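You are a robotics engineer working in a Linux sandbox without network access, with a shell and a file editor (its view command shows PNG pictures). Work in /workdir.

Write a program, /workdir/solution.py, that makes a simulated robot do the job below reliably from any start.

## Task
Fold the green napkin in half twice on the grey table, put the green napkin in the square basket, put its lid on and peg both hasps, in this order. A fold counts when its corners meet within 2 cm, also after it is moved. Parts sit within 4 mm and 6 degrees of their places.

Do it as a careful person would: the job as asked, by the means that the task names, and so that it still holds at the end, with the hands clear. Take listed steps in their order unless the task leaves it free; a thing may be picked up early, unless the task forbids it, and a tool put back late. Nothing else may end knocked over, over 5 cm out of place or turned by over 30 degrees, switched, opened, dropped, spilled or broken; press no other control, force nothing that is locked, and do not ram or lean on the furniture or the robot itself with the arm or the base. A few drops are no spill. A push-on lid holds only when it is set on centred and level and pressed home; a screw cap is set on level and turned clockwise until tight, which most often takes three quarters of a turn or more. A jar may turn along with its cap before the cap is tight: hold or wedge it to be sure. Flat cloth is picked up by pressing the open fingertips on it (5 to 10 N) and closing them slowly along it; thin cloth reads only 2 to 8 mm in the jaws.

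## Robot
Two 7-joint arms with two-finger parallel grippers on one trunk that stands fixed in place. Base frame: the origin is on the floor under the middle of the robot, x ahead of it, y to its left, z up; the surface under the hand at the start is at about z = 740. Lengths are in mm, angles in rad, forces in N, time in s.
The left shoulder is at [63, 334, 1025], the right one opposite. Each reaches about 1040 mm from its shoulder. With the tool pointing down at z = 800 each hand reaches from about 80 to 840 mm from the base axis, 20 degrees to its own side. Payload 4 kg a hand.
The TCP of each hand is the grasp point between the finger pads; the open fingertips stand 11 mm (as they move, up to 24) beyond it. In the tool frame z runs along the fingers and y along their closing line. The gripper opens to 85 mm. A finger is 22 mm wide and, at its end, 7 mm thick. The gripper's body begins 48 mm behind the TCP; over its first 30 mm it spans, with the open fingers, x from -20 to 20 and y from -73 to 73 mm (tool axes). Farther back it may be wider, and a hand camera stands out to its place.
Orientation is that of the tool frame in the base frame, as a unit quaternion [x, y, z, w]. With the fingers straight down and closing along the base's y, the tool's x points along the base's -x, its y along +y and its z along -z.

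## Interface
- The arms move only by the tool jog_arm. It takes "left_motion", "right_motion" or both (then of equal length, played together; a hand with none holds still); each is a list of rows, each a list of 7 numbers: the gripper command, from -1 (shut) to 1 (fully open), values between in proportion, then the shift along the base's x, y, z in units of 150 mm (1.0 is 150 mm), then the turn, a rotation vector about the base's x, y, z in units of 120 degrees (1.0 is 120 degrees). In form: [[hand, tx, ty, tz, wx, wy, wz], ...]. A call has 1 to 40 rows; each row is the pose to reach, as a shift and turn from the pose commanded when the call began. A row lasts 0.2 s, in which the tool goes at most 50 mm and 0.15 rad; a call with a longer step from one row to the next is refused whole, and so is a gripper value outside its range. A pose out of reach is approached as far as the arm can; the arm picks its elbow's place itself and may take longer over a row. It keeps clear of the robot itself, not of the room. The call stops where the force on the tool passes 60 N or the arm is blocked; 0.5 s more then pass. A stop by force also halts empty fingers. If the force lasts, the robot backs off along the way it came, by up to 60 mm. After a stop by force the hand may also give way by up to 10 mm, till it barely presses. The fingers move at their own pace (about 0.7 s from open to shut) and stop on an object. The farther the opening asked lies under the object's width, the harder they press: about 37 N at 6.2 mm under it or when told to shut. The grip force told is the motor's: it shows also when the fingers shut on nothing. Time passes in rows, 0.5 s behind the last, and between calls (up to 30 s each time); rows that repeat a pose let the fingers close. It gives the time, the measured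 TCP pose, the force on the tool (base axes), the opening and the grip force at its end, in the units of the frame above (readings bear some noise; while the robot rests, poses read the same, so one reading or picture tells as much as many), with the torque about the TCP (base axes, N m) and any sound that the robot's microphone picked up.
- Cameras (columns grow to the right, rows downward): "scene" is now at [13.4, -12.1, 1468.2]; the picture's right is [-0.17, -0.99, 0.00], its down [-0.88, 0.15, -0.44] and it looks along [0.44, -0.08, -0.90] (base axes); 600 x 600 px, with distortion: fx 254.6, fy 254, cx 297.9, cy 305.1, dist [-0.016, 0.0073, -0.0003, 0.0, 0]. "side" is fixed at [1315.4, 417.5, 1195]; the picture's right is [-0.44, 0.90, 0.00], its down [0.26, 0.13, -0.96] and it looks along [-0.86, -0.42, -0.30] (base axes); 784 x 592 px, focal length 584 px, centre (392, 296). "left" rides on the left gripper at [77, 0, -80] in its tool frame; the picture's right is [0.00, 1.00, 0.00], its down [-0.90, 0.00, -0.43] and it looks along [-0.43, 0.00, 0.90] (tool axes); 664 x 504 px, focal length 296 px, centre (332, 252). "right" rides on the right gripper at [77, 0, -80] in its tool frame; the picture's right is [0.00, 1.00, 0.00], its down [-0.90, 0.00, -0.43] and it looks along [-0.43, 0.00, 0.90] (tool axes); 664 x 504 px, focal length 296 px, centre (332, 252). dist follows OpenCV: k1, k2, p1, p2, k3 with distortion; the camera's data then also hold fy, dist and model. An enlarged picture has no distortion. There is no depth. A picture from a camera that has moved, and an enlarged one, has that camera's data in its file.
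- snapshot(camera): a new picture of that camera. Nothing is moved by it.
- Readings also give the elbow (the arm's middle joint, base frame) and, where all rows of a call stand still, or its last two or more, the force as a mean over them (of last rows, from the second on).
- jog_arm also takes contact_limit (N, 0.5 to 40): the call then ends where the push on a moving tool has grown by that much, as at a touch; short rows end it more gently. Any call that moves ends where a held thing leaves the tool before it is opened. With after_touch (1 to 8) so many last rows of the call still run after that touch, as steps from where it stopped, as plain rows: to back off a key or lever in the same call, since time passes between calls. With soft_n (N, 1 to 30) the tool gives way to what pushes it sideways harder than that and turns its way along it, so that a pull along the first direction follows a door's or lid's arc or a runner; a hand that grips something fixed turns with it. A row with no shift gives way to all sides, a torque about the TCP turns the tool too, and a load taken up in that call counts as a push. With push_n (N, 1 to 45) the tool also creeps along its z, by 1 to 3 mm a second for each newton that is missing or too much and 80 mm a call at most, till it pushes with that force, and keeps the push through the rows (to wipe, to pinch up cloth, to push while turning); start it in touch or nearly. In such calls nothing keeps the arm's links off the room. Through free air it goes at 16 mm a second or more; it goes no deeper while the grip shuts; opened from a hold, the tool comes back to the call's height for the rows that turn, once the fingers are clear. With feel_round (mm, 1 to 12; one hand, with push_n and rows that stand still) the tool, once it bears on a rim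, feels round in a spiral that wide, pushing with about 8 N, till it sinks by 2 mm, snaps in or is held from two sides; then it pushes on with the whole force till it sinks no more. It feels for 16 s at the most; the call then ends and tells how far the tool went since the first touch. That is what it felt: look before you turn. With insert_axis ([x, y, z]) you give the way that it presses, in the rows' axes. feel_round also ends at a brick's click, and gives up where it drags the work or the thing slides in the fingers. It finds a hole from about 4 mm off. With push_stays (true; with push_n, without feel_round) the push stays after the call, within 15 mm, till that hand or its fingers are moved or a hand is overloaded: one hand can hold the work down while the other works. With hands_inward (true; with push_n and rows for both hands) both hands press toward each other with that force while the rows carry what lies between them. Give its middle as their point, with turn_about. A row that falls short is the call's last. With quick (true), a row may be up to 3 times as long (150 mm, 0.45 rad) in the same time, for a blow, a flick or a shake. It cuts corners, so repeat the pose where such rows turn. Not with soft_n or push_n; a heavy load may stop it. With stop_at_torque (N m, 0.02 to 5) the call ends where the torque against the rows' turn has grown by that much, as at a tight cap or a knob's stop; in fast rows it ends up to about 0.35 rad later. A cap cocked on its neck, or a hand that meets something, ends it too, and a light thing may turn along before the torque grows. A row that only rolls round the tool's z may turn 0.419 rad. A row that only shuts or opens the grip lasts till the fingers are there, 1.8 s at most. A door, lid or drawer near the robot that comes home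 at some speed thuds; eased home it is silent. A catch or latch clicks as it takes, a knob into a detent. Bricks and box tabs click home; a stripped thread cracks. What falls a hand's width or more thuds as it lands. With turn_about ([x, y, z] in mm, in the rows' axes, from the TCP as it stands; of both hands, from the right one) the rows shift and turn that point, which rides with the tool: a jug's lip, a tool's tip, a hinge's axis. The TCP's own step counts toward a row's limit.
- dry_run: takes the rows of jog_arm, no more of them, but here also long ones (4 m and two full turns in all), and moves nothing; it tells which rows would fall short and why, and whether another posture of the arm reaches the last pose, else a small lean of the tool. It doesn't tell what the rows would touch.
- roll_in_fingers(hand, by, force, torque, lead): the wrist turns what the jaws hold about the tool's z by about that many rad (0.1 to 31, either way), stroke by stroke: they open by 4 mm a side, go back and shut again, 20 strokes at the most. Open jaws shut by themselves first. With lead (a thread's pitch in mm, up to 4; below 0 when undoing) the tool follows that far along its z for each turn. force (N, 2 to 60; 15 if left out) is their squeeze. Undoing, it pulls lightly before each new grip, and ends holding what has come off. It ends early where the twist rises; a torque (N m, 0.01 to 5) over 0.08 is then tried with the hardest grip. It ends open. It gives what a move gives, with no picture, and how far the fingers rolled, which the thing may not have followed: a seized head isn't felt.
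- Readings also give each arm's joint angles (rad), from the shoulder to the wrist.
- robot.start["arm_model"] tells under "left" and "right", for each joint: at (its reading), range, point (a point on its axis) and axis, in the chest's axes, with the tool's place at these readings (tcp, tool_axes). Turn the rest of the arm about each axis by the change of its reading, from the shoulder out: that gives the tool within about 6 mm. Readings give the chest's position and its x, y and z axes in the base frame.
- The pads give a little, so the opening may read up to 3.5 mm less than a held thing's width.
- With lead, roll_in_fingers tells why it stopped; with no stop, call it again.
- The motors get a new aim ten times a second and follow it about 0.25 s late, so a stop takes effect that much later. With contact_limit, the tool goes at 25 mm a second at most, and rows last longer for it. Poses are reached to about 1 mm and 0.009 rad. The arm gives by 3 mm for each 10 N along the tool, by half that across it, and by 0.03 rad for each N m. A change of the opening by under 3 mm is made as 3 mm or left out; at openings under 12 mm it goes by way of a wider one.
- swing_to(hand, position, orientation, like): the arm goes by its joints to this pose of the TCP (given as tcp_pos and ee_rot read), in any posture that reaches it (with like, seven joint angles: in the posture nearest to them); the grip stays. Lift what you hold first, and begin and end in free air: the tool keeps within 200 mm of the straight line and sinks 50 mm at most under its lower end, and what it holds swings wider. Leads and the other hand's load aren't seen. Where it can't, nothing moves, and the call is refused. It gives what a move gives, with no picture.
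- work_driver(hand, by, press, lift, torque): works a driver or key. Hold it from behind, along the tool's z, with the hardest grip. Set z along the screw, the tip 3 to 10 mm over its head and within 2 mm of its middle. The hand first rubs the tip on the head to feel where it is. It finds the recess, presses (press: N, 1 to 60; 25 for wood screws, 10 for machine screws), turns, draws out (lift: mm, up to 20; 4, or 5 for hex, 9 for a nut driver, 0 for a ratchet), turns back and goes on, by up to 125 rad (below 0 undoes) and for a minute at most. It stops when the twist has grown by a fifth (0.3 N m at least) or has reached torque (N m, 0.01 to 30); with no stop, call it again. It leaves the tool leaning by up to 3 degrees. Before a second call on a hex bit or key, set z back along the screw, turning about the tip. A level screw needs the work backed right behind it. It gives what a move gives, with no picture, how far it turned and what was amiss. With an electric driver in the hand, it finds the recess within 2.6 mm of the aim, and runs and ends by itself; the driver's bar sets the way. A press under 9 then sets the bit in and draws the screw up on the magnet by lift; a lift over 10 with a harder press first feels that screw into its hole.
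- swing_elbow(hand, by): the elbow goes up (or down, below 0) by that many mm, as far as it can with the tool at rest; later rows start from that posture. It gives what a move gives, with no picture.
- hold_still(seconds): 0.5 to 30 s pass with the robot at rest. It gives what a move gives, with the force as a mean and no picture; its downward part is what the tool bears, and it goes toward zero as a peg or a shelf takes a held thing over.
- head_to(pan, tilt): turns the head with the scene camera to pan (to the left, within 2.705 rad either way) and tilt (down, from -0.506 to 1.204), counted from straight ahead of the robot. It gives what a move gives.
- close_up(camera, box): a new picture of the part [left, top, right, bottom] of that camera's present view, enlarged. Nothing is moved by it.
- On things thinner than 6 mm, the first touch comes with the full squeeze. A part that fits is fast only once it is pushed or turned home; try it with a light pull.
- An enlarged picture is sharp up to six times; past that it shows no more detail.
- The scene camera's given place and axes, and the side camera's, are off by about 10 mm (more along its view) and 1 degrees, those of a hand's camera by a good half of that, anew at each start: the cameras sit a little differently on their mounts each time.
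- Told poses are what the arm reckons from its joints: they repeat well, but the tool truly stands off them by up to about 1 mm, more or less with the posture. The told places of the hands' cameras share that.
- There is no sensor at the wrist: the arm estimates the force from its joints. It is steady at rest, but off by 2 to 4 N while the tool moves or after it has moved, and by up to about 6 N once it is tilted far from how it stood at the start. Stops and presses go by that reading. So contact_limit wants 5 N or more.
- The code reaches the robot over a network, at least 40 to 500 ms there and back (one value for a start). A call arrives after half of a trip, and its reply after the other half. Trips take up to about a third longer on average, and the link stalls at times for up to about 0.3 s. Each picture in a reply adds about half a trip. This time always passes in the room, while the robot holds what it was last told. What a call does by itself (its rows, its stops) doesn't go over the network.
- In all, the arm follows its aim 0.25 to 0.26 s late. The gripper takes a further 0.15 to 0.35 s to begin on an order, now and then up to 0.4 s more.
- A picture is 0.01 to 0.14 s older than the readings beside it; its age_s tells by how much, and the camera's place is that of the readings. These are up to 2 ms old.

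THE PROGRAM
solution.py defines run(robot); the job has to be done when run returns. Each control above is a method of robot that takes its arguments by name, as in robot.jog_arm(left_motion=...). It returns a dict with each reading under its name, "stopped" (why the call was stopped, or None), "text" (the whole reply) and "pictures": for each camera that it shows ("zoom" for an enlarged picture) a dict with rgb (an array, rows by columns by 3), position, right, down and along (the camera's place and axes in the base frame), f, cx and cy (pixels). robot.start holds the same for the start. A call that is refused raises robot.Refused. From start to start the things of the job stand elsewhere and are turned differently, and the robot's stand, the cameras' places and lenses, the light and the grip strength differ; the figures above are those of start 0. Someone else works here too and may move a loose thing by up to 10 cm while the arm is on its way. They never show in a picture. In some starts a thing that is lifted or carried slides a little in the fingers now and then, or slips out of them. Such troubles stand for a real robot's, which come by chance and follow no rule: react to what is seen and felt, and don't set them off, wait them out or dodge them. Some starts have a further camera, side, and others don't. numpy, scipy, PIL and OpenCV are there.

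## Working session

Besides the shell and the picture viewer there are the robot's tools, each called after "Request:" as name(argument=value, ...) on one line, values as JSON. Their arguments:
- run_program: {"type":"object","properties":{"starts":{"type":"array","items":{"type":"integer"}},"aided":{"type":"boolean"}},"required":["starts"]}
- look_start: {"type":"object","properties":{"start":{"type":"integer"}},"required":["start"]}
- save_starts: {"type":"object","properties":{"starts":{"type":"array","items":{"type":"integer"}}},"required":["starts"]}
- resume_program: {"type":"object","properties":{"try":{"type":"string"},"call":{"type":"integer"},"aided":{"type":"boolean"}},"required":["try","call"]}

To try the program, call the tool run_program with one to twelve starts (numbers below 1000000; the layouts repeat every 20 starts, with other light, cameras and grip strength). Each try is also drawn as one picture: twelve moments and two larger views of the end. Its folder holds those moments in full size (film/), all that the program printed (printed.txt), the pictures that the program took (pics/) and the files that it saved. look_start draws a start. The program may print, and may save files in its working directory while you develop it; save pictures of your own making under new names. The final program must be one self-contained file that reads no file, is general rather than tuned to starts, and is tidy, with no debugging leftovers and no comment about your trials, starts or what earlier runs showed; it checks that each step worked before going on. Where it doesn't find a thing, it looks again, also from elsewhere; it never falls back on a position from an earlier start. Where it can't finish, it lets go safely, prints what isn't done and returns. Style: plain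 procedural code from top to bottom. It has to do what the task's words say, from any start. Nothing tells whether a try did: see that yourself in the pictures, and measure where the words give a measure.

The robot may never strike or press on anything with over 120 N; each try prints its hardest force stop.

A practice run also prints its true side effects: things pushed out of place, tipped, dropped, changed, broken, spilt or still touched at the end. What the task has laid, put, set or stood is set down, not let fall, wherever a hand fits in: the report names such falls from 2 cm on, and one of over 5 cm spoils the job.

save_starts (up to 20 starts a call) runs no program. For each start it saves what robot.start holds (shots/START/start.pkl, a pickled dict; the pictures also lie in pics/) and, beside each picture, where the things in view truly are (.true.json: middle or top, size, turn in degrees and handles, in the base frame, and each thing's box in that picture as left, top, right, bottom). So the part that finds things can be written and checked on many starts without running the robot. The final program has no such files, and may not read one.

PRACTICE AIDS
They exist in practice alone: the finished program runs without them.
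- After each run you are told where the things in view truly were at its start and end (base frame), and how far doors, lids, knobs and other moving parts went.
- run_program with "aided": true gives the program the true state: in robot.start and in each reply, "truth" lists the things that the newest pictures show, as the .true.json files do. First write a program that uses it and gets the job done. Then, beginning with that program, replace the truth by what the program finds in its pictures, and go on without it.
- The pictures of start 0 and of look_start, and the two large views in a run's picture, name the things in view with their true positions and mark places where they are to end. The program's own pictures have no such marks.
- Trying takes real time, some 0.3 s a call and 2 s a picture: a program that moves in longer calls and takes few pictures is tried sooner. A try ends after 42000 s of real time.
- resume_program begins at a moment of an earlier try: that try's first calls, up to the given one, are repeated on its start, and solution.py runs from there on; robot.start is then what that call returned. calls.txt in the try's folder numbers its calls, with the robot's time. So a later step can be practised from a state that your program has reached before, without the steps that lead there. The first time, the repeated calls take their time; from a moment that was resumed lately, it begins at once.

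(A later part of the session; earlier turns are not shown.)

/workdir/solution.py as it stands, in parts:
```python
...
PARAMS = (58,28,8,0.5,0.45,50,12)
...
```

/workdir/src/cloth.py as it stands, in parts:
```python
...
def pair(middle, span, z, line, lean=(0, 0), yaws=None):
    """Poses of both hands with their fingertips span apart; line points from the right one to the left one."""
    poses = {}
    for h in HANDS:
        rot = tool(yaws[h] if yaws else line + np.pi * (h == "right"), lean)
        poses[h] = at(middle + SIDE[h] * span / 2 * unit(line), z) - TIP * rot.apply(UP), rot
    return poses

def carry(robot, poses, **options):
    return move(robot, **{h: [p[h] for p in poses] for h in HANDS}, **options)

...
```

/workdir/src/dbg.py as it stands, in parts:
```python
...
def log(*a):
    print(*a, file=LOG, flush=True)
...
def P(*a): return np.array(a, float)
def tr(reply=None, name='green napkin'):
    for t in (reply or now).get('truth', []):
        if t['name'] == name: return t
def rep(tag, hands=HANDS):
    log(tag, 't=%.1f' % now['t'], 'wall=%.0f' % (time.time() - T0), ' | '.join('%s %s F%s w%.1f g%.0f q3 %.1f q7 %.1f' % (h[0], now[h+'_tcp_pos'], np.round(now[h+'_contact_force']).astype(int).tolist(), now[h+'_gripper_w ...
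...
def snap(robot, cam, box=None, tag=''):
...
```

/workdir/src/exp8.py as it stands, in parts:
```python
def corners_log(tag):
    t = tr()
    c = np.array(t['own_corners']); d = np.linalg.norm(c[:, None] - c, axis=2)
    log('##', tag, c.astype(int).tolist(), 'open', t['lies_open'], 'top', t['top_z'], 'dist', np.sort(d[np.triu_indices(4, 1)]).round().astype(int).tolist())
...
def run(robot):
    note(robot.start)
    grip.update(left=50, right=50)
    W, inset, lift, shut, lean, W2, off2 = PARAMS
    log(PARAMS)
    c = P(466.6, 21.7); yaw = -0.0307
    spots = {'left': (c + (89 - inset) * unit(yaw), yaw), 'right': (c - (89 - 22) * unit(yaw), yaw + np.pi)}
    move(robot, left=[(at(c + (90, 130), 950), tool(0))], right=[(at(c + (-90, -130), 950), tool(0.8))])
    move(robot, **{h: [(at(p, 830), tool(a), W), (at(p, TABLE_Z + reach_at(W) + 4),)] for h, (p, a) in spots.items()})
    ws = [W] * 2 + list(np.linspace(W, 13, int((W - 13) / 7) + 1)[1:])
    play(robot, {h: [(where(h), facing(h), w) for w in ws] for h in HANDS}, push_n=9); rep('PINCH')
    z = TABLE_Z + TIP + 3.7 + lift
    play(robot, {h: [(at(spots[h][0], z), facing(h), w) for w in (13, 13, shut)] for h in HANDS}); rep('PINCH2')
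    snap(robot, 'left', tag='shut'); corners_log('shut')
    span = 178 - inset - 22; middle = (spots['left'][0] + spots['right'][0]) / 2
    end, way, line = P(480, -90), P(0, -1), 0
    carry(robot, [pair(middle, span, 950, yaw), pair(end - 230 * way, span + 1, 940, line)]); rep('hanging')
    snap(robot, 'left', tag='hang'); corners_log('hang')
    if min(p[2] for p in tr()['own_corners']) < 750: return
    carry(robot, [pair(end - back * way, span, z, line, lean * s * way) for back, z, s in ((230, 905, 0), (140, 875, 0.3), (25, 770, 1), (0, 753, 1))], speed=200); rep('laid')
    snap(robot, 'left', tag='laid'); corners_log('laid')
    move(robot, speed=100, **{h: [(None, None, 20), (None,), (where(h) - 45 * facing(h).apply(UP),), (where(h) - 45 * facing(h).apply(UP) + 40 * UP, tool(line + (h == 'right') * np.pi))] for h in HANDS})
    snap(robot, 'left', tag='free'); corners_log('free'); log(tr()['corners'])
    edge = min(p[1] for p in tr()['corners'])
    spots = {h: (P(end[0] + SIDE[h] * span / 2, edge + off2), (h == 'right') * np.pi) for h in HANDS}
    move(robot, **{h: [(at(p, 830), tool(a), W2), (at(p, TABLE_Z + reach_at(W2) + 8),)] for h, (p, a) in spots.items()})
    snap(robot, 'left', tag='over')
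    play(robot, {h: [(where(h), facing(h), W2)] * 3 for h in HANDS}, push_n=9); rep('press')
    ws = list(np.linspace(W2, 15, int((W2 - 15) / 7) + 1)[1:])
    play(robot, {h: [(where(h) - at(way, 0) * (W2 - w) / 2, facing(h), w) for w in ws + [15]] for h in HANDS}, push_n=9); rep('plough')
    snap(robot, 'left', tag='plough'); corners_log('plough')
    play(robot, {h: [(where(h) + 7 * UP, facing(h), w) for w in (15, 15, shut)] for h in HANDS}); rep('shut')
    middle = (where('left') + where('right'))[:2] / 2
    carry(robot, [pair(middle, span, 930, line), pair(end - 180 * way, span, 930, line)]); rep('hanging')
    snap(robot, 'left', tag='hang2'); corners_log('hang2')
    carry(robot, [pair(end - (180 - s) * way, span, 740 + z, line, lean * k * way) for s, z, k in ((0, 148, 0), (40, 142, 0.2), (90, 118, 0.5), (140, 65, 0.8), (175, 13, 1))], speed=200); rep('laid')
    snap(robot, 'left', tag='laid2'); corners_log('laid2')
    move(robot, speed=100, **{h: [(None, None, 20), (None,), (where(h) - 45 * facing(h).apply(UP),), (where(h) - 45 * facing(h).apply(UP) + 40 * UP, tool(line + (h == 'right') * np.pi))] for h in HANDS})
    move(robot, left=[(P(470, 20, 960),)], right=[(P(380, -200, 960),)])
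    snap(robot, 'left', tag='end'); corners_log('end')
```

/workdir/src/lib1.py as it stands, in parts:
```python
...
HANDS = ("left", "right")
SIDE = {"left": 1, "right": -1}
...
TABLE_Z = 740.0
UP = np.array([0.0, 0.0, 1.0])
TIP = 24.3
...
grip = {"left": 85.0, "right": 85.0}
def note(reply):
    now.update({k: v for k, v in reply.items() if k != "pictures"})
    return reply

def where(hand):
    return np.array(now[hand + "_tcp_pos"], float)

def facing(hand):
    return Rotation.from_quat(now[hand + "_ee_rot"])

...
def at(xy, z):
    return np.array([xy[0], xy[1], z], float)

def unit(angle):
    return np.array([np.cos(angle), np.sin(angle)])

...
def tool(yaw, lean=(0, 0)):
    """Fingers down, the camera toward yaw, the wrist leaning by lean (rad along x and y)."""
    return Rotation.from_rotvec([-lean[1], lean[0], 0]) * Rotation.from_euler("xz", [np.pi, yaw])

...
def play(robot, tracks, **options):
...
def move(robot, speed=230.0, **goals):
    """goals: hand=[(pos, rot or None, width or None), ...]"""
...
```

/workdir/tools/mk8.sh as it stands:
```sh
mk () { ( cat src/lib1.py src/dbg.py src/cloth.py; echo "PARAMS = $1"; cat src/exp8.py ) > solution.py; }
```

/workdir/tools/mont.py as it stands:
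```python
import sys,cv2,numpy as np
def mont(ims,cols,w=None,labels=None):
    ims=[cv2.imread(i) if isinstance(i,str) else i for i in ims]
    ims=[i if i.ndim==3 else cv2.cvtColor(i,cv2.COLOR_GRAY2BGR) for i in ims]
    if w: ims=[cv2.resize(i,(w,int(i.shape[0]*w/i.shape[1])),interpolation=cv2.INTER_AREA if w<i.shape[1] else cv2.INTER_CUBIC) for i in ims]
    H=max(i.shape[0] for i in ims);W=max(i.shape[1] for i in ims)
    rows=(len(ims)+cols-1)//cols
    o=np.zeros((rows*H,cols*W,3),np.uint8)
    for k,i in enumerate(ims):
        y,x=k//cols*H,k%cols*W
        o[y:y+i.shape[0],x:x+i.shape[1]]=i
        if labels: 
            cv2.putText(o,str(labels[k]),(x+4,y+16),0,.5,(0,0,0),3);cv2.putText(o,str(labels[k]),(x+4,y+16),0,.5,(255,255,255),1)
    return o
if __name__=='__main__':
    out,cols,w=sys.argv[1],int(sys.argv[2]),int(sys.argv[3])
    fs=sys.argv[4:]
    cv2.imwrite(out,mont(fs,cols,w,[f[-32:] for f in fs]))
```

Request:
resume_program(try="007_start0", call=71, aided=true)

```text
start 0: the program ran to its end; ended at 169 s after 24 calls; force stops 0; side effects: none; picture: runs/016_start0/film.png
truly, at the start (base frame, mm): green napkin middle [549.0, -29.0, 759.0], its own corners [[519.0, -17.0, 741.0], [460.0, -105.0, 741.0], [591.0, -159.0, 741.0], [664.0, 84.0, 741.0]], 33% lying open; grey table top [635.0, -140.0, 740.0], turned -90.0 degrees; square basket top [550.0, -334.0, 745.0], turned -77.0 degrees; plaited basket middle [550.0, -334.0, 770.0], turned -77.0 degrees; plaited lid middle [472.0, 316.0, 759.0], turned -21.0 degrees; basket peg middle [317.0, -258.0, 760.0], turned -106.0 degrees; basket peg middle [328.0, -425.0, 760.0], turned -88.0 degrees; folded blue t-shirt middle [481.0, -605.0, 771.0], turned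 -89.0 degrees; folded blue t-shirt middle [480.0, -613.0, 750.0], turned -91.0 degrees
truly, at the end (base frame, mm): green napkin middle [459.0, -10.0, 749.0], its own corners [[558.0, 61.0, 742.0], [558.0, 65.0, 741.0], [478.0, 40.0, 741.0], [428.0, 115.0, 741.0]], 29% lying open; grey table top [635.0, -140.0, 740.0], turned -90.0 degrees; square basket top [550.0, -334.0, 745.0], turned -77.0 degrees; plaited basket middle [550.0, -334.0, 770.0], turned -77.0 degrees; plaited lid middle [473.0, 355.0, 759.0], turned -90.0 degrees; basket peg middle [317.0, -258.0, 760.0], turned -106.0 degrees; basket peg middle [328.0, -425.0, 760.0], turned -88.0 degrees
```

```bash
cd /workdir; cat runs/016_start0/log.txt | grep -v '^    p'; cat > tools/tips.py <<'E'
import sys; sys.path.insert(0,'/workdir/tools')
from mont import mont
import cv2,glob
ims=[];l=[]
for f in sorted(glob.glob(sys.argv[1])):
    im=cv2.imread(f)
    ims.append(im[120:440,132:532] if 'end' not in f and 'free' not in f and 'over' not in f else cv2.resize(im[:448,52:612],(400,320))); l.append(f[-18:-4])
cv2.imwrite('/workdir/v/a.png',mont(ims,int(sys.argv[2]),400,l))
E
python3 tools/tips.py 'runs/016_start0/p*.jpg' 3
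```

```text
(58, 28, 8, 0.5, 0.45, 50, 12)
PINCH t=136.1 wall=108 l [529.7, 19.9, 766.1] F[0, -2, 9] w9.2 g3 q3 -0.1 q7 -0.6 | r [401.4, 24.9, 765.7] F[1, -2, 8] w9.2 g5 q3 -0.5 q7 1.9
stopped stopped in row 3 (right hand): the held thing left the tool; the commanded pose is now the measured one
PINCH2 t=137.5 wall=125 l [525.0, 20.6, 770.3] F[-1, -4, 0] w2.8 g21 q3 -0.1 q7 -0.6 | r [397.8, 23.1, 770.8] F[0, 0, 0] w2.3 g36 q3 -0.5 q7 1.9
## shut [[564, 173, 741], [545, -135, 741], [543, -139, 741], [563, 174, 741]] open 0.45 top 767.0 dist [1, 4, 309, 310, 313, 314]
hanging t=140.5 wall=159 l [544.4, 138.7, 964.0] F[-2, -2, 0] w2.3 g36 q3 -0.5 q7 -0.6 | r [415.5, 139.4, 964.5] F[0, 0, -1] w2.3 g36 q3 -0.6 q7 2.0
## hang [[577, 148, 788], [565, 106, 786], [571, 142, 777], [576, 141, 781]] open 0.07 top 958.0 dist [6, 10, 14, 37, 38, 44]
SHORT left [1.215e+01 1.000e-02] [ 544. -101.  775.] [0.85, 1.508, -0.154, 0.035, 0.459, 1.923, -0.794]
laid t=143.7 wall=197 l [543.5, -90.6, 781.8] F[2, -4, -1] w2.8 g37 q3 -0.2 q7 -0.8 | r [416.4, -101.0, 775.2] F[1, 1, 1] w2.8 g37 q3 -0.8 q7 2.4
## laid [[569, 73, 743], [566, 55, 741], [563, 77, 741], [568, 76, 741]] open 0.24 top 777.0 dist [4, 5, 7, 18, 21, 22]
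SHORT left [78.21  0.44] [ 543. -110.  862.] [0.852, 1.508, -0.152, 0.019, 0.459, 1.937, -0.789]
SHORT right [69.84  0.45] [ 416. -121.  856.] [-0.295, 0.833, -0.787, 2.103, 0.445, 0.276, 2.461]
## free [[570, 73, 742], [566, 55, 741], [563, 78, 741], [569, 76, 741]] open 0.25 top 776.0 dist [3, 6, 9, 18, 21, 23]
[[568.0, -95.0, 776.0], [569.0, 76.0, 741.0], [398.0, 71.0, 763.0], [398.0, -103.0, 755.0]]
press t=150.6 wall=269 l [544.0, -91.3, 763.3] F[-2, -3, 8] w51.3 g2 q3 -0.3 q7 -0.9 | r [416.0, -89.3, 762.1] F[-1, 1, 9] w50.8 g2 q3 -0.5 q7 2.0
plough t=153.2 wall=313 l [544.0, -76.2, 767.3] F[-2, -2, 9] w12.4 g5 q3 -0.3 q7 -0.9 | r [417.3, -71.9, 766.2] F[0, 0, 10] w14.7 g10 q3 -0.5 q7 2.0
## plough [[575, 67, 742], [568, 51, 740], [567, 74, 741], [573, 72, 741]] open 0.23 top 763.0 dist [5, 6, 11, 18, 22, 23]
shut t=159.5 wall=405 l [543.4, -72.9, 768.4] F[-1, -3, 0] w2.3 g5 q3 -0.3 q7 -0.9 | r [416.3, -73.9, 769.4] F[1, 0, 2] w4.4 g12 q3 -0.5 q7 2.0
hanging t=161.9 wall=432 l [543.9, 89.3, 954.3] F[2, -3, -1] w2.3 g5 q3 -0.4 q7 -0.6 | r [415.8, 90.5, 953.4] F[-2, -1, -1] w3.9 g10 q3 -0.6 q7 2.0
## hang2 [[544, 131, 789], [556, 103, 768], [482, 41, 741], [468, 70, 741]] open 0.11 top 945.0 dist [32, 37, 98, 100, 109, 119]
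SHORT left [6.69 0.01] [544. -96. 775.] [0.852, 1.51, -0.084, 0.037, 0.394, 1.922, -0.792]
laid t=164.9 wall=464 l [543.3, -90.6, 779.3] F[0, -3, 0] w2.3 g5 q3 -0.1 q7 -0.8 | r [415.2, -96.2, 774.8] F[2, 1, -1] w3.9 g10 q3 -0.7 q7 2.4
## laid2 [[557, 58, 742], [558, 65, 741], [478, 39, 741], [428, 114, 743]] open 0.27 top 787.0 dist [7, 81, 84, 90, 139, 141]
SHORT left [76.6   0.45] [ 543. -110.  860.] [0.853, 1.501, -0.07, 0.038, 0.382, 1.927, -0.791]
SHORT right [68.59  0.46] [ 415. -116.  855.] [-0.293, 0.834, -0.791, 2.107, 0.454, 0.269, 2.445]
## end [[558, 61, 742], [558, 65, 741], [478, 40, 741], [428, 115, 741]] open 0.29 top 783.0 dist [4, 83, 84, 90, 139, 141]
```

View /workdir/v/a.png

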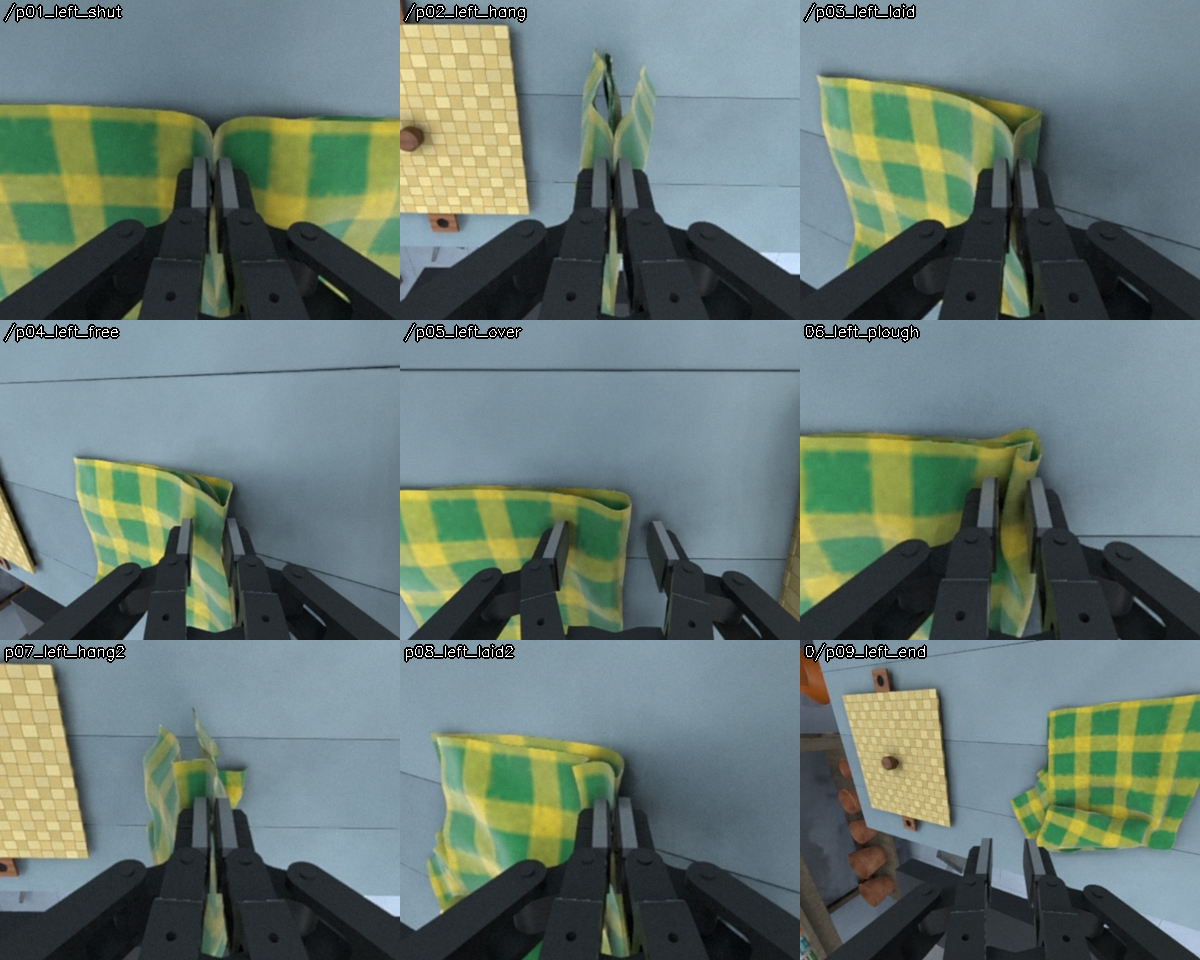

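```bash
cd /workdir; python3 - <<'E'
s=open('src/exp8.py').read()
s=s.replace("W, inset, lift, shut, lean, W2, off2 = PARAMS","W, inset, lift, stop, reopen, lean, W2, off2 = PARAMS; shut = 0")
s=s.replace("np.linspace(W, 13, int((W - 13) / 7) + 1)[1:])","np.linspace(W, stop, int((W - stop) / 7) + 1)[1:])")
s=s.replace("for w in (13, 13, shut)] for h in HANDS}); rep('PINCH2')","for w in (reopen,)] for h in HANDS}); rep('PINCH1'); snap(robot, 'left', tag='gather'); corners_log('gather')\n    play(robot, {h: [(at(spots[h][0], z), facing(h), 0)] for h in HANDS}); rep('PINCH2')")
s=s.replace("P(480, -90), P(0, -1), 0","P(460, 110), P(0, 1), 0")
s=s.replace("edge = min(p[1] for p in tr()['corners'])","edge = max(p[1] for p in tr()['corners'])").replace("edge + off2","edge - off2")
s=s.replace("np.linspace(W2, 15, int((W2 - 15) / 7) + 1)[1:]","np.linspace(W2, stop, int((W2 - stop) / 7) + 1)[1:]").replace("ws + [15]","ws")
s=s.replace("for w in (15, 15, shut)] for h in HANDS})","for w in (reopen + 2, 0)] for h in HANDS})")
s=s.replace("left=[(P(470, 20, 960),)], right=[(P(380, -200, 960),)]","left=[(P(450, 20, 960),)], right=[(P(380, -200, 960),)]")
open('src/exp8.py','w').write(s)
E
. tools/mk8.sh; mk "(64,28,9,20,24,0.45,72,24)"; python3 -c "import solution"; rm -f log.txt
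```

```text
(no output)
```

Request:
resume_program(try="007_start0", call=71, aided=true)

```text
start 0: the program ran to its end; ended at 164 s after 26 calls; force stops 0; side effects: none; picture: runs/017_start0/film.png
truly, at the start (base frame, mm): green napkin middle [549.0, -29.0, 759.0], its own corners [[519.0, -17.0, 741.0], [460.0, -105.0, 741.0], [591.0, -159.0, 741.0], [664.0, 84.0, 741.0]], 33% lying open; grey table top [635.0, -140.0, 740.0], turned -90.0 degrees; square basket top [550.0, -334.0, 745.0], turned -77.0 degrees; plaited basket middle [550.0, -334.0, 770.0], turned -77.0 degrees; plaited lid middle [472.0, 316.0, 759.0], turned -21.0 degrees; basket peg middle [317.0, -258.0, 760.0], turned -106.0 degrees; basket peg middle [328.0, -425.0, 760.0], turned -88.0 degrees; folded blue t-shirt middle [481.0, -605.0, 771.0], turned -89.0 degrees; folded blue t-shirt middle [480.0, -613.0, 750.0], turned -91.0 degrees
truly, at the end (base frame, mm): green napkin middle [476.0, 76.0, 746.0], its own corners [[562.0, 37.0, 742.0], [554.0, -16.0, 745.0], [548.0, -28.0, 741.0], [553.0, -9.0, 743.0]], 26% lying open; grey table top [635.0, -140.0, 740.0], turned -90.0 degrees; square basket top [550.0, -334.0, 745.0], turned -77.0 degrees; plaited basket middle [550.0, -334.0, 770.0], turned -77.0 degrees; plaited lid middle [473.0, 355.0, 759.0], turned -90.0 degrees; basket peg middle [317.0, -258.0, 760.0], turned -106.0 degrees; basket peg middle [328.0, -425.0, 760.0], turned -88.0 degrees
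```

```bash
cd /workdir; cat runs/017_start0/log.txt | grep -v '^    p'; python3 tools/tips.py 'runs/017_start0/p*.jpg' 4
```

```text
(64, 28, 9, 20, 24, 0.45, 72, 24)
PINCH t=135.4 wall=91 l [528.7, 19.5, 766.1] F[0, -2, 10] w16.3 g3 q3 -0.1 q7 -0.6 | r [401.0, 25.7, 765.6] F[2, 0, 9] w17.9 g2 q3 -0.5 q7 1.9
PINCH1 t=136.6 wall=107 l [525.7, 21.1, 769.9] F[2, -4, -1] w24.4 g0 q3 -0.1 q7 -0.6 | r [397.6, 22.4, 771.3] F[-1, -1, -3] w23.9 g0 q3 -0.5 q7 1.9
## gather [[562, 169, 742], [552, -133, 741], [550, -135, 741], [562, 171, 741]] open 0.43 top 770.0 dist [2, 3, 302, 304, 304, 306]
PINCH2 t=138.0 wall=123 l [527.7, 19.5, 777.5] F[1, -3, -1] w2.8 g37 q3 -0.1 q7 -0.6 | r [400.1, 24.0, 777.7] F[-1, 1, -1] w2.1 g37 q3 -0.5 q7 1.9
## shut [[570, 155, 742], [552, -133, 741], [550, -135, 741], [570, 158, 741]] open 0.42 top 773.0 dist [3, 3, 289, 291, 292, 294]
hanging t=140.5 wall=157 l [524.7, -120.5, 964.1] F[1, -2, 0] w2.8 g37 q3 -0.1 q7 -0.8 | r [395.5, -120.2, 964.7] F[0, 1, 0] w2.1 g37 q3 -0.7 q7 2.3
## hang [[548, -109, 802], [547, -157, 787], [544, -149, 779], [545, -151, 792]] open 0.11 top 960.0 dist [8, 12, 13, 43, 46, 50]
laid t=143.1 wall=198 l [524.3, 120.2, 777.3] F[1, -4, 5] w3.2 g37 q3 -0.5 q7 -0.0 | r [396.0, 121.0, 775.0] F[-2, -1, 1] w2.1 g36 q3 -0.4 q7 1.9
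## laid [[553, 4, 741], [549, -46, 741], [546, -52, 741], [540, -37, 741]] open 0.24 top 775.0 dist [7, 13, 16, 43, 50, 56]
## free [[552, 3, 741], [549, -46, 742], [546, -52, 741], [540, -37, 741]] open 0.25 top 780.0 dist [7, 13, 16, 42, 49, 55]
[[552.0, 114.0, 751.0], [394.0, 124.0, 748.0], [371.0, -48.0, 749.0], [546.0, -52.0, 741.0]]
press t=149.4 wall=249 l [523.7, 99.1, 757.8] F[-2, -4, 6] w72.9 g2 q3 -0.1 q7 -0.5 | r [396.3, 100.0, 756.5] F[-2, -1, 8] w73.1 g4 q3 -0.5 q7 1.8
plough t=151.3 wall=277 l [525.0, 74.5, 764.8] F[1, -3, 10] w21.6 g5 q3 -0.1 q7 -0.6 | r [398.8, 78.2, 763.9] F[2, 4, 10] w21.6 g3 q3 -0.5 q7 1.8
## plough [[552, 10, 741], [548, -40, 742], [546, -44, 741], [539, -30, 741]] open 0.2 top 786.0 dist [5, 13, 16, 42, 50, 54]
shut t=153.0 wall=308 l [523.4, 74.4, 767.6] F[-1, -1, 6] w2.8 g37 q3 -0.1 q7 -0.6 | r [397.2, 74.6, 766.4] F[2, 0, 3] w2.1 g37 q3 -0.5 q7 1.8
hanging t=155.8 wall=357 l [523.4, -69.6, 950.9] F[1, -3, -3] w2.8 g36 q3 -0.2 q7 -0.8 | r [394.7, -70.3, 952.7] F[0, 0, 0] w2.1 g37 q3 -0.7 q7 2.2
## hang2 [[547, -51, 820], [545, -95, 808], [541, -86, 790], [547, -91, 805]] open 0.07 top 976.0 dist [5, 17, 21, 43, 46, 46]
laid t=158.7 wall=407 l [524.3, 115.7, 775.7] F[0, -4, 2] w2.8 g36 q3 -0.5 q7 -0.1 | r [396.7, 115.1, 774.8] F[-2, -1, -2] w2.1 g37 q3 -0.4 q7 1.9
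## laid2 [[561, 39, 741], [553, -15, 745], [548, -27, 741], [552, -8, 743]] open 0.22 top 798.0 dist [7, 14, 20, 48, 55, 67]
## end [[562, 37, 742], [554, -16, 745], [548, -28, 741], [553, -9, 743]] open 0.26 top 779.0 dist [7, 14, 20, 47, 54, 66]
```

View /workdir/v/a.png

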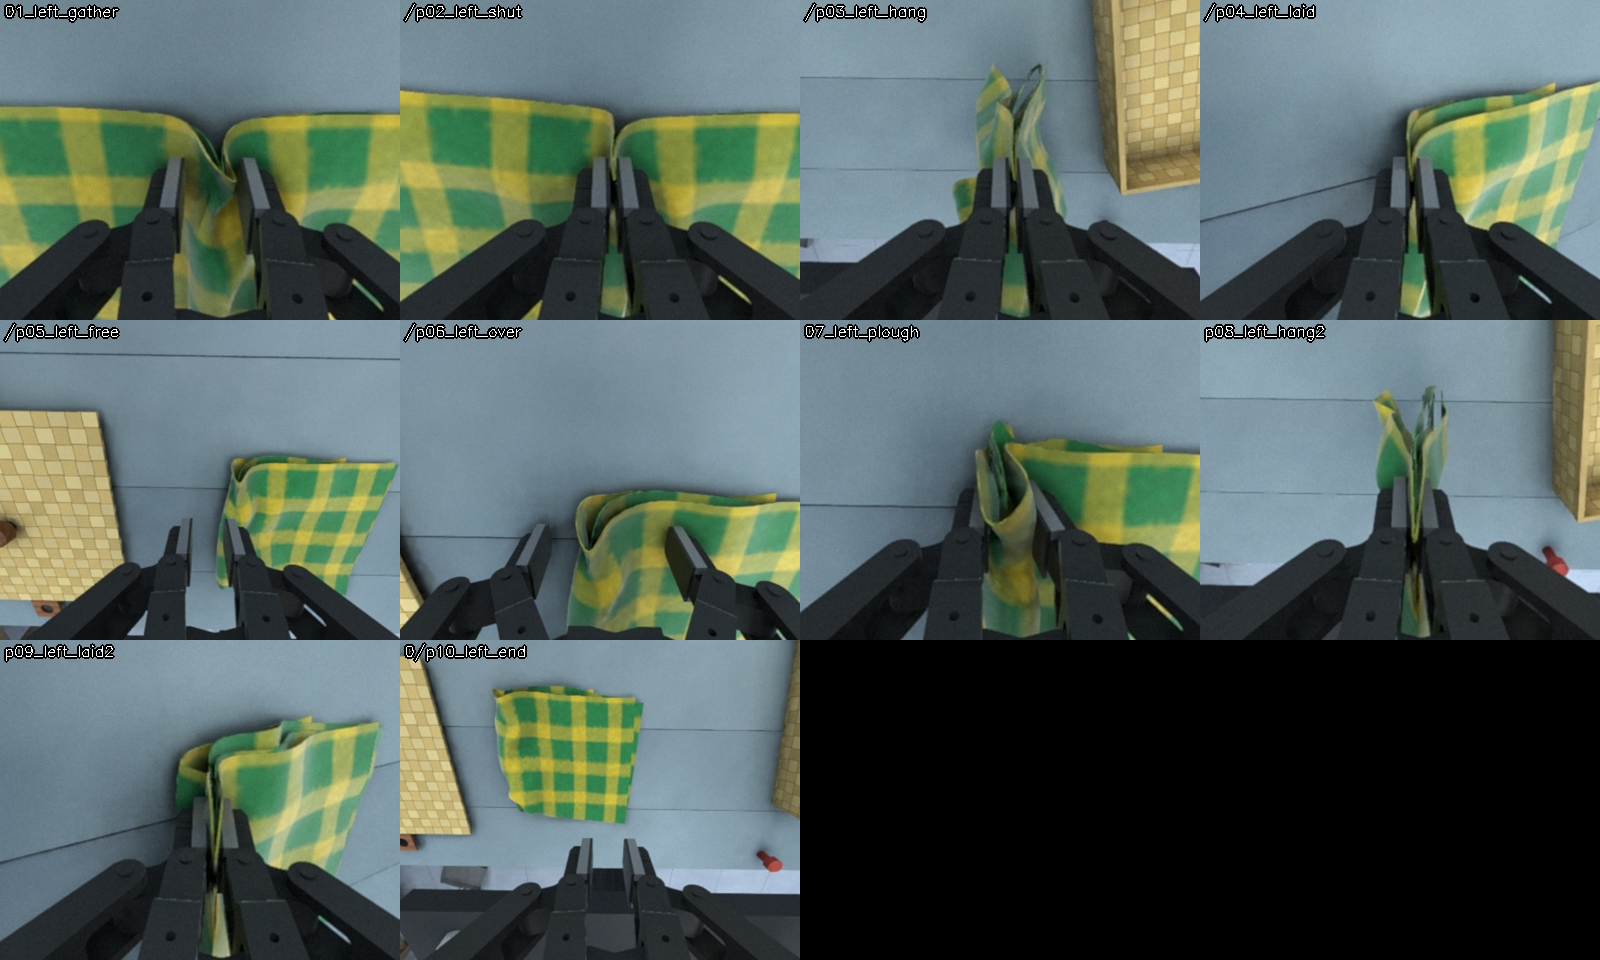

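```bash
cd /workdir; cat > src/exp8.py <<'E'
def corners_log(tag):
    t = tr()
    c = np.array(t['own_corners']); d = np.linalg.norm(c[:, None] - c, axis=2)
    log('##', tag, c.astype(int).tolist(), 'open', t['lies_open'], 'top', t['top_z'], 'dist', np.sort(d[np.triu_indices(4, 1)]).round().astype(int).tolist())
def reach_at(W): return TIP - 57.15 + np.sqrt(57.15 ** 2 - (W / 2 - 5) ** 2)
def run(robot):
    note(robot.start)
    grip.update(left=50, right=50)
    W, inset, lift, stop, reopen, shut, lean = PARAMS
    log(PARAMS)
    c = P(466.6, 21.7); yaw = -0.0307
    spots = {'left': (c + (89 - inset) * unit(yaw), yaw), 'right': (c - (89 - 22) * unit(yaw), yaw + np.pi)}
    move(robot, left=[(at(c + (90, 130), 950), tool(0))], right=[(at(c + (-90, -130), 950), tool(0.8))])
    move(robot, **{h: [(at(p, 830), tool(a), W), (at(p, TABLE_Z + reach_at(W) + 4),)] for h, (p, a) in spots.items()})
    ws = [W] * 2 + list(np.linspace(W, stop, int((W - stop) / 7) + 1)[1:])
    play(robot, {h: [(where(h), facing(h), w) for w in ws] for h in HANDS}, push_n=9); rep('PINCH')
    play(robot, {h: [(where(h) + (6 + lift) * UP, facing(h), reopen)] for h in HANDS}); rep('PINCH1'); snap(robot, 'left', tag='gather'); corners_log('gather')
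    play(robot, {h: [(where(h), facing(h), shut)] for h in HANDS}); rep('PINCH2')
    snap(robot, 'left', tag='shut'); corners_log('shut')
    span = 178 - inset - 22; middle = (spots['left'][0] + spots['right'][0]) / 2
    end, way, line = P(440, 160), P(0, 1), 0
    carry(robot, [pair(middle, span, 950, yaw), pair(end - 310 * way, span + 1, 925, line)]); rep('hanging')
    snap(robot, 'left', tag='hang'); corners_log('hang')
    carry(robot, [pair(end - back * way, span, z, line, lean * s * way) for back, z, s in ((285, 878, 0), (190, 868, 0.2))], speed=200); rep('brush')
    snap(robot, 'left', tag='brush'); corners_log('brush')
    carry(robot, [pair(end - back * way, span, z, line, lean * s * way) for back, z, s in ((100, 825, 0.6), (0, 753, 1))], speed=200); rep('laid')
    snap(robot, 'left', tag='laid'); corners_log('laid')
    move(robot, speed=100, **{h: [(None, None, 20), (None,), (where(h) - 45 * facing(h).apply(UP),), (where(h) - 45 * facing(h).apply(UP) + 40 * UP, tool(line + (h == 'right') * np.pi))] for h in HANDS})
    snap(robot, 'left', tag='free'); corners_log('free'); log(tr()['corners'])
E
. tools/mk8.sh; mk "(60,28,4,14,16,3.5,0.45)"; python3 -c "import solution"; rm -f log.txt
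```

```text
(no output)
```

Request:
resume_program(try="007_start0", call=71, aided=true)

```text
start 0: the program ran to its end; ended at 151 s after 15 calls; force stops 0; side effects: none; picture: runs/018_start0/film.png
truly, at the start (base frame, mm): green napkin middle [549.0, -29.0, 759.0], its own corners [[519.0, -17.0, 741.0], [460.0, -105.0, 741.0], [591.0, -159.0, 741.0], [664.0, 84.0, 741.0]], 33% lying open; grey table top [635.0, -140.0, 740.0], turned -90.0 degrees; square basket top [550.0, -334.0, 745.0], turned -77.0 degrees; plaited basket middle [550.0, -334.0, 770.0], turned -77.0 degrees; plaited lid middle [472.0, 316.0, 759.0], turned -21.0 degrees; basket peg middle [317.0, -258.0, 760.0], turned -106.0 degrees; basket peg middle [328.0, -425.0, 760.0], turned -88.0 degrees; folded blue t-shirt middle [481.0, -605.0, 771.0], turned -89.0 degrees; folded blue t-shirt middle [480.0, -613.0, 750.0], turned -91.0 degrees
truly, at the end (base frame, mm): green napkin middle [452.0, 85.0, 744.0], its own corners [[544.0, 17.0, 741.0], [538.0, 2.0, 744.0], [538.0, -3.0, 741.0], [536.0, 4.0, 741.0]], 27% lying open; grey table top [635.0, -140.0, 740.0], turned -90.0 degrees; plaited basket middle [550.0, -334.0, 770.0], turned -77.0 degrees; plaited lid middle [473.0, 355.0, 759.0], turned -90.0 degrees; basket peg middle [317.0, -258.0, 760.0], turned -106.0 degrees; basket peg middle [328.0, -425.0, 760.0], turned -88.0 degrees
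```

```bash
cd /workdir; cat runs/018_start0/log.txt | grep -v '^    p'; python3 tools/tips.py 'runs/018_start0/p*.jpg' 3
```

```text
(60, 28, 4, 14, 16, 3.5, 0.45)
PINCH t=135.7 wall=88 l [529.4, 19.4, 766.1] F[-1, -2, 12] w11.3 g3 q3 -0.1 q7 -0.6 | r [400.7, 25.4, 765.7] F[2, -2, 8] w14.0 g0 q3 -0.5 q7 1.9
PINCH1 t=137.0 wall=100 l [527.2, 20.7, 769.6] F[0, -2, 0] w16.3 g0 q3 -0.1 q7 -0.6 | r [399.2, 24.1, 769.8] F[0, 1, -1] w16.8 g0 q3 -0.5 q7 1.9
## gather [[558, 176, 741], [543, -137, 741], [540, -141, 741], [556, 177, 741]] open 0.45 top 765.0 dist [2, 5, 313, 314, 318, 318]
stopped stopped in row 1 (right hand): the held thing left the tool; the commanded pose is now the measured one
PINCH2 t=139.0 wall=124 l [527.1, 20.7, 769.8] F[0, -2, 0] w3.2 g2 q3 -0.1 q7 -0.6 | r [399.2, 24.3, 770.7] F[0, 1, -1] w4.4 g3 q3 -0.5 q7 1.9
## shut [[558, 178, 741], [545, -135, 741], [542, -139, 741], [556, 179, 741]] open 0.46 top 768.0 dist [2, 5, 313, 314, 317, 318]
hanging t=142.2 wall=164 l [505.7, -149.2, 950.5] F[0, -3, 0] w3.2 g3 q3 -0.1 q7 -0.9 | r [376.4, -149.4, 949.1] F[-1, 0, -1] w4.4 g3 q3 -0.7 q7 2.4
## hang [[541, -138, 772], [531, -172, 775], [535, -140, 762], [537, -141, 766]] open 0.07 top 945.0 dist [5, 8, 12, 33, 35, 36]
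brush t=144.7 wall=192 l [503.3, -28.8, 890.6] F[1, -2, 1] w3.2 g2 q3 -0.2 q7 -0.7 | r [375.0, -29.1, 892.9] F[-1, -1, -2] w4.4 g3 q3 -0.6 q7 2.0
## brush [[542, -68, 741], [540, -97, 741], [538, -96, 741], [534, -87, 741]] open 0.14 top 885.0 dist [2, 10, 12, 21, 28, 29]
laid t=147.0 wall=223 l [503.4, 169.9, 775.7] F[1, -3, 1] w3.7 g3 q3 -0.5 q7 0.1 | r [376.4, 170.2, 774.1] F[-2, 0, -2] w4.4 g3 q3 -0.4 q7 1.9
## laid [[544, 17, 741], [538, 3, 744], [538, -2, 741], [536, 5, 741]] open 0.26 top 770.0 dist [4, 6, 7, 14, 16, 20]
## free [[544, 17, 741], [538, 2, 744], [538, -3, 741], [536, 4, 741]] open 0.27 top 763.0 dist [4, 6, 7, 15, 16, 21]
[[538.0, -3.0, 741.0], [530.0, 174.0, 763.0], [360.0, 170.0, 755.0], [361.0, -5.0, 752.0]]
```

View /workdir/v/a.png

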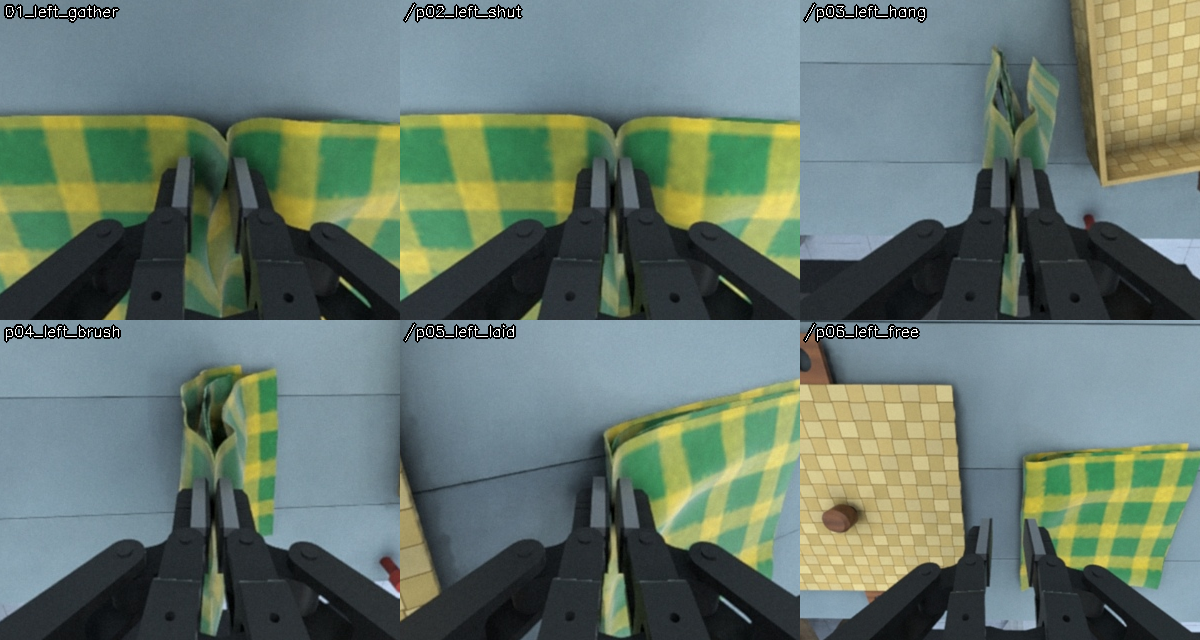

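```bash
cd /workdir; python3 - <<'E'
s=open('src/exp8.py').read()
i=s.index("    carry(robot, [pair(middle, span, 950, yaw)")
s=s[:i]+'''    def see(tag):
        note(robot.hold_still(seconds=0.5)); rep(tag)
        snap(robot, 'left', [222, 130, 442, 330], tag=tag); snap(robot, 'right', [222, 130, 442, 330], tag=tag); corners_log(tag)
    carry(robot, [pair(middle, span, 935, yaw)]); see('hang')
    snap(robot, 'side', [230, 220, 480, 420], tag='hang')
    carry(robot, [pair(middle, span + 8, 935, yaw)]); see('taut')
    carry(robot, [pair(middle, span - 14, 935, yaw)]); see('slack')
    for k in (0.4, -0.15):
        poses = {}
        for h in HANDS:
            rot = tool(yaw + np.pi * (h == 'right'), SIDE[h] * k * unit(yaw))
            poses[h] = at(middle + SIDE[h] * span / 2 * unit(yaw), 935) - TIP * rot.apply(UP), rot
        carry(robot, [poses]); see('tilt%.1f' % k)
    carry(robot, [pair(middle, span, 935, yaw, (0, 0.6)), pair(middle, span, 935, yaw, (0, -0.3)), pair(middle, span, 935, yaw)]); see('rocked')
'''
open('src/exp9.py','w').write(s)
E
( cat src/lib1.py src/dbg.py src/cloth.py; echo "PARAMS = (60,28,4,14,16,3.5,0.45)"; cat src/exp9.py ) > solution.py;  python3 -c "import solution"; rm -f log.txt
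```

```text
(no output)
```

Request:
resume_program(try="007_start0", call=71, aided=true)

```text
start 0: the program ran to its end; ended at 158 s after 32 calls; force stops 0; side effects: picnic napkin is still touched; picture: runs/019_start0/film.png
truly, at the start (base frame, mm): green napkin middle [549.0, -29.0, 759.0], its own corners [[519.0, -17.0, 741.0], [460.0, -105.0, 741.0], [591.0, -159.0, 741.0], [664.0, 84.0, 741.0]], 33% lying open; grey table top [635.0, -140.0, 740.0], turned -90.0 degrees; square basket top [550.0, -334.0, 745.0], turned -77.0 degrees; plaited basket middle [550.0, -334.0, 770.0], turned -77.0 degrees; plaited lid middle [472.0, 316.0, 759.0], turned -21.0 degrees; basket peg middle [317.0, -258.0, 760.0], turned -106.0 degrees; basket peg middle [328.0, -425.0, 760.0], turned -88.0 degrees; folded blue t-shirt middle [481.0, -605.0, 771.0], turned -89.0 degrees; folded blue t-shirt middle [480.0, -613.0, 750.0], turned -91.0 degrees
truly, at the end (base frame, mm): green napkin middle [475.0, 21.0, 855.0], its own corners [[569.0, 32.0, 781.0], [561.0, 19.0, 778.0], [558.0, 26.0, 771.0], [557.0, 27.0, 772.0]], 6% lying open; grey table top [635.0, -140.0, 740.0], turned -90.0 degrees; square basket top [550.0, -334.0, 745.0], turned -77.0 degrees; plaited basket middle [550.0, -334.0, 770.0], turned -77.0 degrees; plaited lid middle [473.0, 355.0, 759.0], turned -90.0 degrees; basket peg middle [317.0, -258.0, 760.0], turned -106.0 degrees; basket peg middle [328.0, -425.0, 760.0], turned -88.0 degrees
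```

```bash
cd /workdir; cat runs/019_start0/log.txt | grep '##'; python3 tools/mont.py v/a.png 5 330 $(ls runs/019_start0/p*.jpg | tail -13)
```

```text
## gather [[559, 176, 741], [545, -138, 741], [542, -141, 741], [558, 177, 741]] open 0.46 top 767.0 dist [1, 4, 314, 315, 317, 318]
## shut [[559, 177, 741], [547, -136, 741], [544, -140, 741], [557, 178, 741]] open 0.46 top 767.0 dist [2, 5, 313, 314, 317, 318]
## hang [[567, 17, 782], [560, 3, 780], [561, 5, 774], [559, 7, 776]] open 0.07 top 956.0 dist [3, 6, 6, 14, 16, 16]
## taut [[565, 22, 782], [560, 11, 778], [557, 15, 772], [557, 15, 773]] open 0.06 top 956.0 dist [1, 7, 8, 13, 14, 15]
## slack [[565, 14, 782], [557, 1, 779], [557, 3, 773], [556, 4, 774]] open 0.07 top 955.0 dist [2, 6, 6, 16, 16, 16]
## tilt0.4 [[558, 26, 780], [541, 15, 775], [551, 18, 766], [547, 19, 767]] open 0.07 top 954.0 dist [4, 11, 14, 18, 18, 21]
## tilt-0.1 [[567, 26, 778], [559, 18, 775], [559, 22, 770], [558, 23, 772]] open 0.06 top 953.0 dist [2, 6, 6, 11, 12, 12]
## rocked [[569, 32, 781], [561, 20, 778], [558, 27, 771], [557, 27, 772]] open 0.06 top 956.0 dist [1, 10, 10, 15, 16, 16]
```

View /workdir/v/a.png

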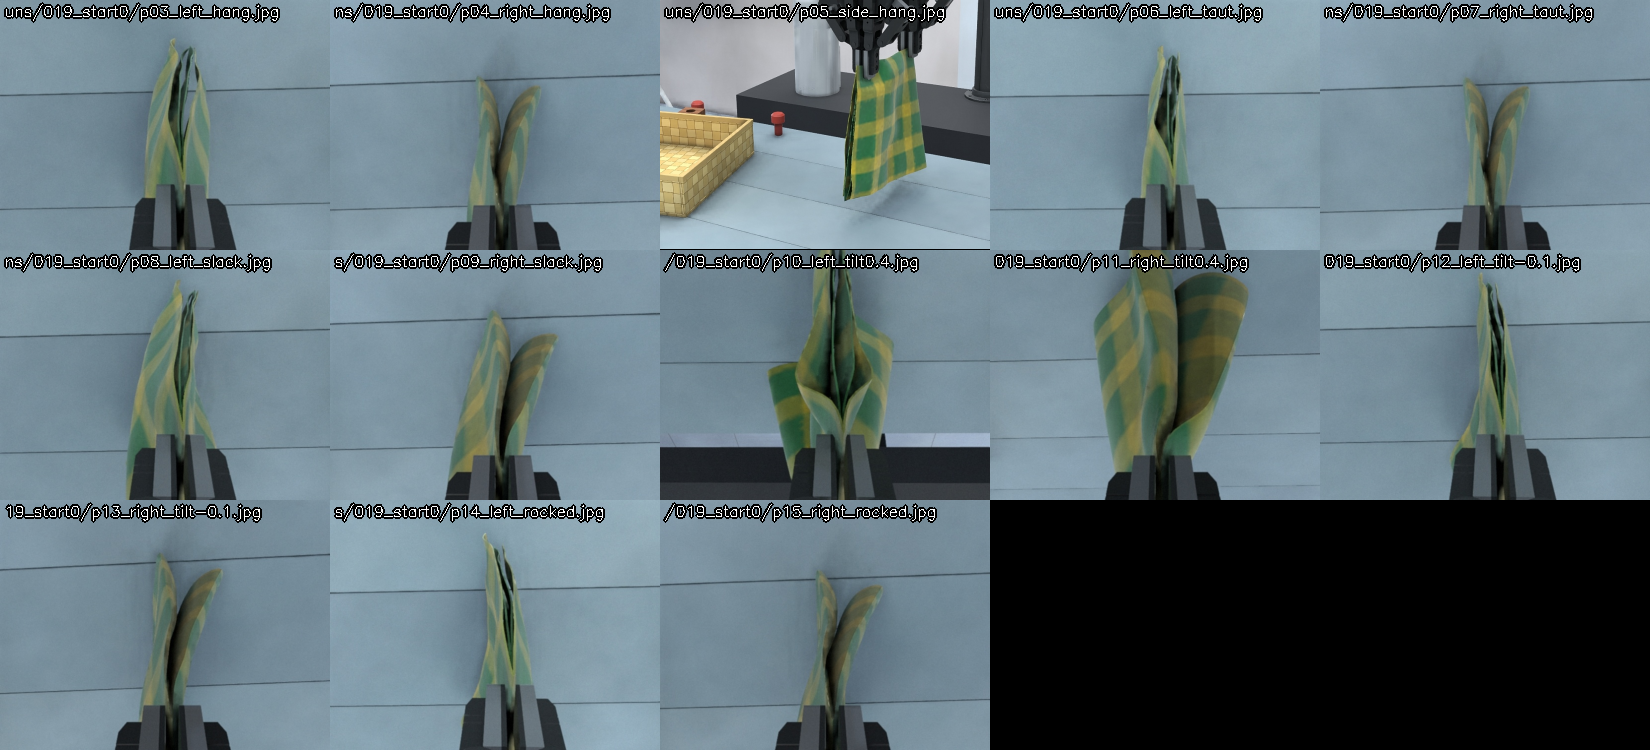

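```bash
cd /workdir; cat runs/019_start0/log.txt | grep -v '^    p' | grep -v '##'; sed -n 1,40p runs/019_start0/calls.txt | tail -5; tail -12 runs/019_start0/calls.txt
```

```text
(60, 28, 4, 14, 16, 3.5, 0.45)
PINCH t=134.6 wall=67 l [529.4, 19.9, 766.1] F[-1, 0, 10] w11.5 g3 q3 -0.1 q7 -0.6 | r [401.7, 26.4, 765.7] F[1, 0, 9] w12.0 g3 q3 -0.5 q7 1.9
PINCH1 t=135.8 wall=81 l [526.8, 20.4, 770.3] F[0, -2, -2] w15.6 g0 q3 -0.1 q7 -0.6 | r [399.0, 24.3, 769.6] F[0, -1, -2] w16.1 g0 q3 -0.5 q7 1.9
PINCH2 t=138.1 wall=106 l [526.8, 20.4, 770.0] F[0, -2, 0] w13.1 g0 q3 -0.1 q7 -0.6 | r [399.3, 24.5, 770.8] F[0, 0, -2] w4.4 g1 q3 -0.5 q7 1.9
hang t=141.6 wall=146 l [528.4, 19.6, 959.0] F[2, -5, 3] w3.7 g4 q3 -0.1 q7 -0.6 | r [400.0, 23.8, 957.7] F[0, 0, 0] w4.4 g1 q3 -0.6 q7 2.0
taut t=144.5 wall=180 l [531.2, 20.1, 959.2] F[-1, -3, 1] w3.7 g4 q3 -0.1 q7 -0.6 | r [395.4, 23.7, 960.3] F[-1, 0, -2] w4.4 g1 q3 -0.6 q7 2.0
slack t=147.2 wall=219 l [521.1, 19.8, 958.6] F[0, -3, 0] w3.7 g4 q3 -0.4 q7 -0.7 | r [406.9, 23.6, 959.3] F[-1, 0, -2] w4.4 g1 q3 -0.6 q7 2.0
tilt0.4 t=149.8 wall=253 l [537.0, 19.5, 957.6] F[2, -3, 0] w3.7 g4 q3 -0.4 q7 -0.6 | r [390.1, 23.6, 957.3] F[0, 0, 0] w4.4 g1 q3 -0.5 q7 1.6
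stopped stopped in row 5 (left hand): the arm was blocked (arm near the other arm); the commanded pose is now the meas
tilt-0.1 t=152.6 wall=293 l [529.3, 19.4, 957.8] F[0, -4, 2] w3.7 g4 q3 -0.3 q7 -0.7 | r [397.2, 23.8, 958.6] F[0, 0, 0] w4.4 g1 q3 -0.6 q7 2.0
rocked t=158.2 wall=365 l [527.3, 19.6, 960.3] F[1, -4, -1] w3.7 g3 q3 -0.3 q7 -0.7 | r [400.4, 23.9, 959.6] F[0, 0, -1] w3.9 g0 q3 -0.6 q7 2.0
36 59.2 s snapshot
37 61.7 s jog_arm
38 68.3 s jog_arm
39 69.6 s jog_arm
40 71.9 s jog_arm
92 148.8 s jog_arm
93 149.8 s hold_still
94 149.9 s close_up
95 150.0 s close_up
96 151.5 s jog_arm
97 152.6 s hold_still
98 152.6 s close_up
99 152.7 s close_up
100 157.1 s jog_arm
101 158.2 s hold_still
102 158.2 s close_up
103 158.3 s close_up
```

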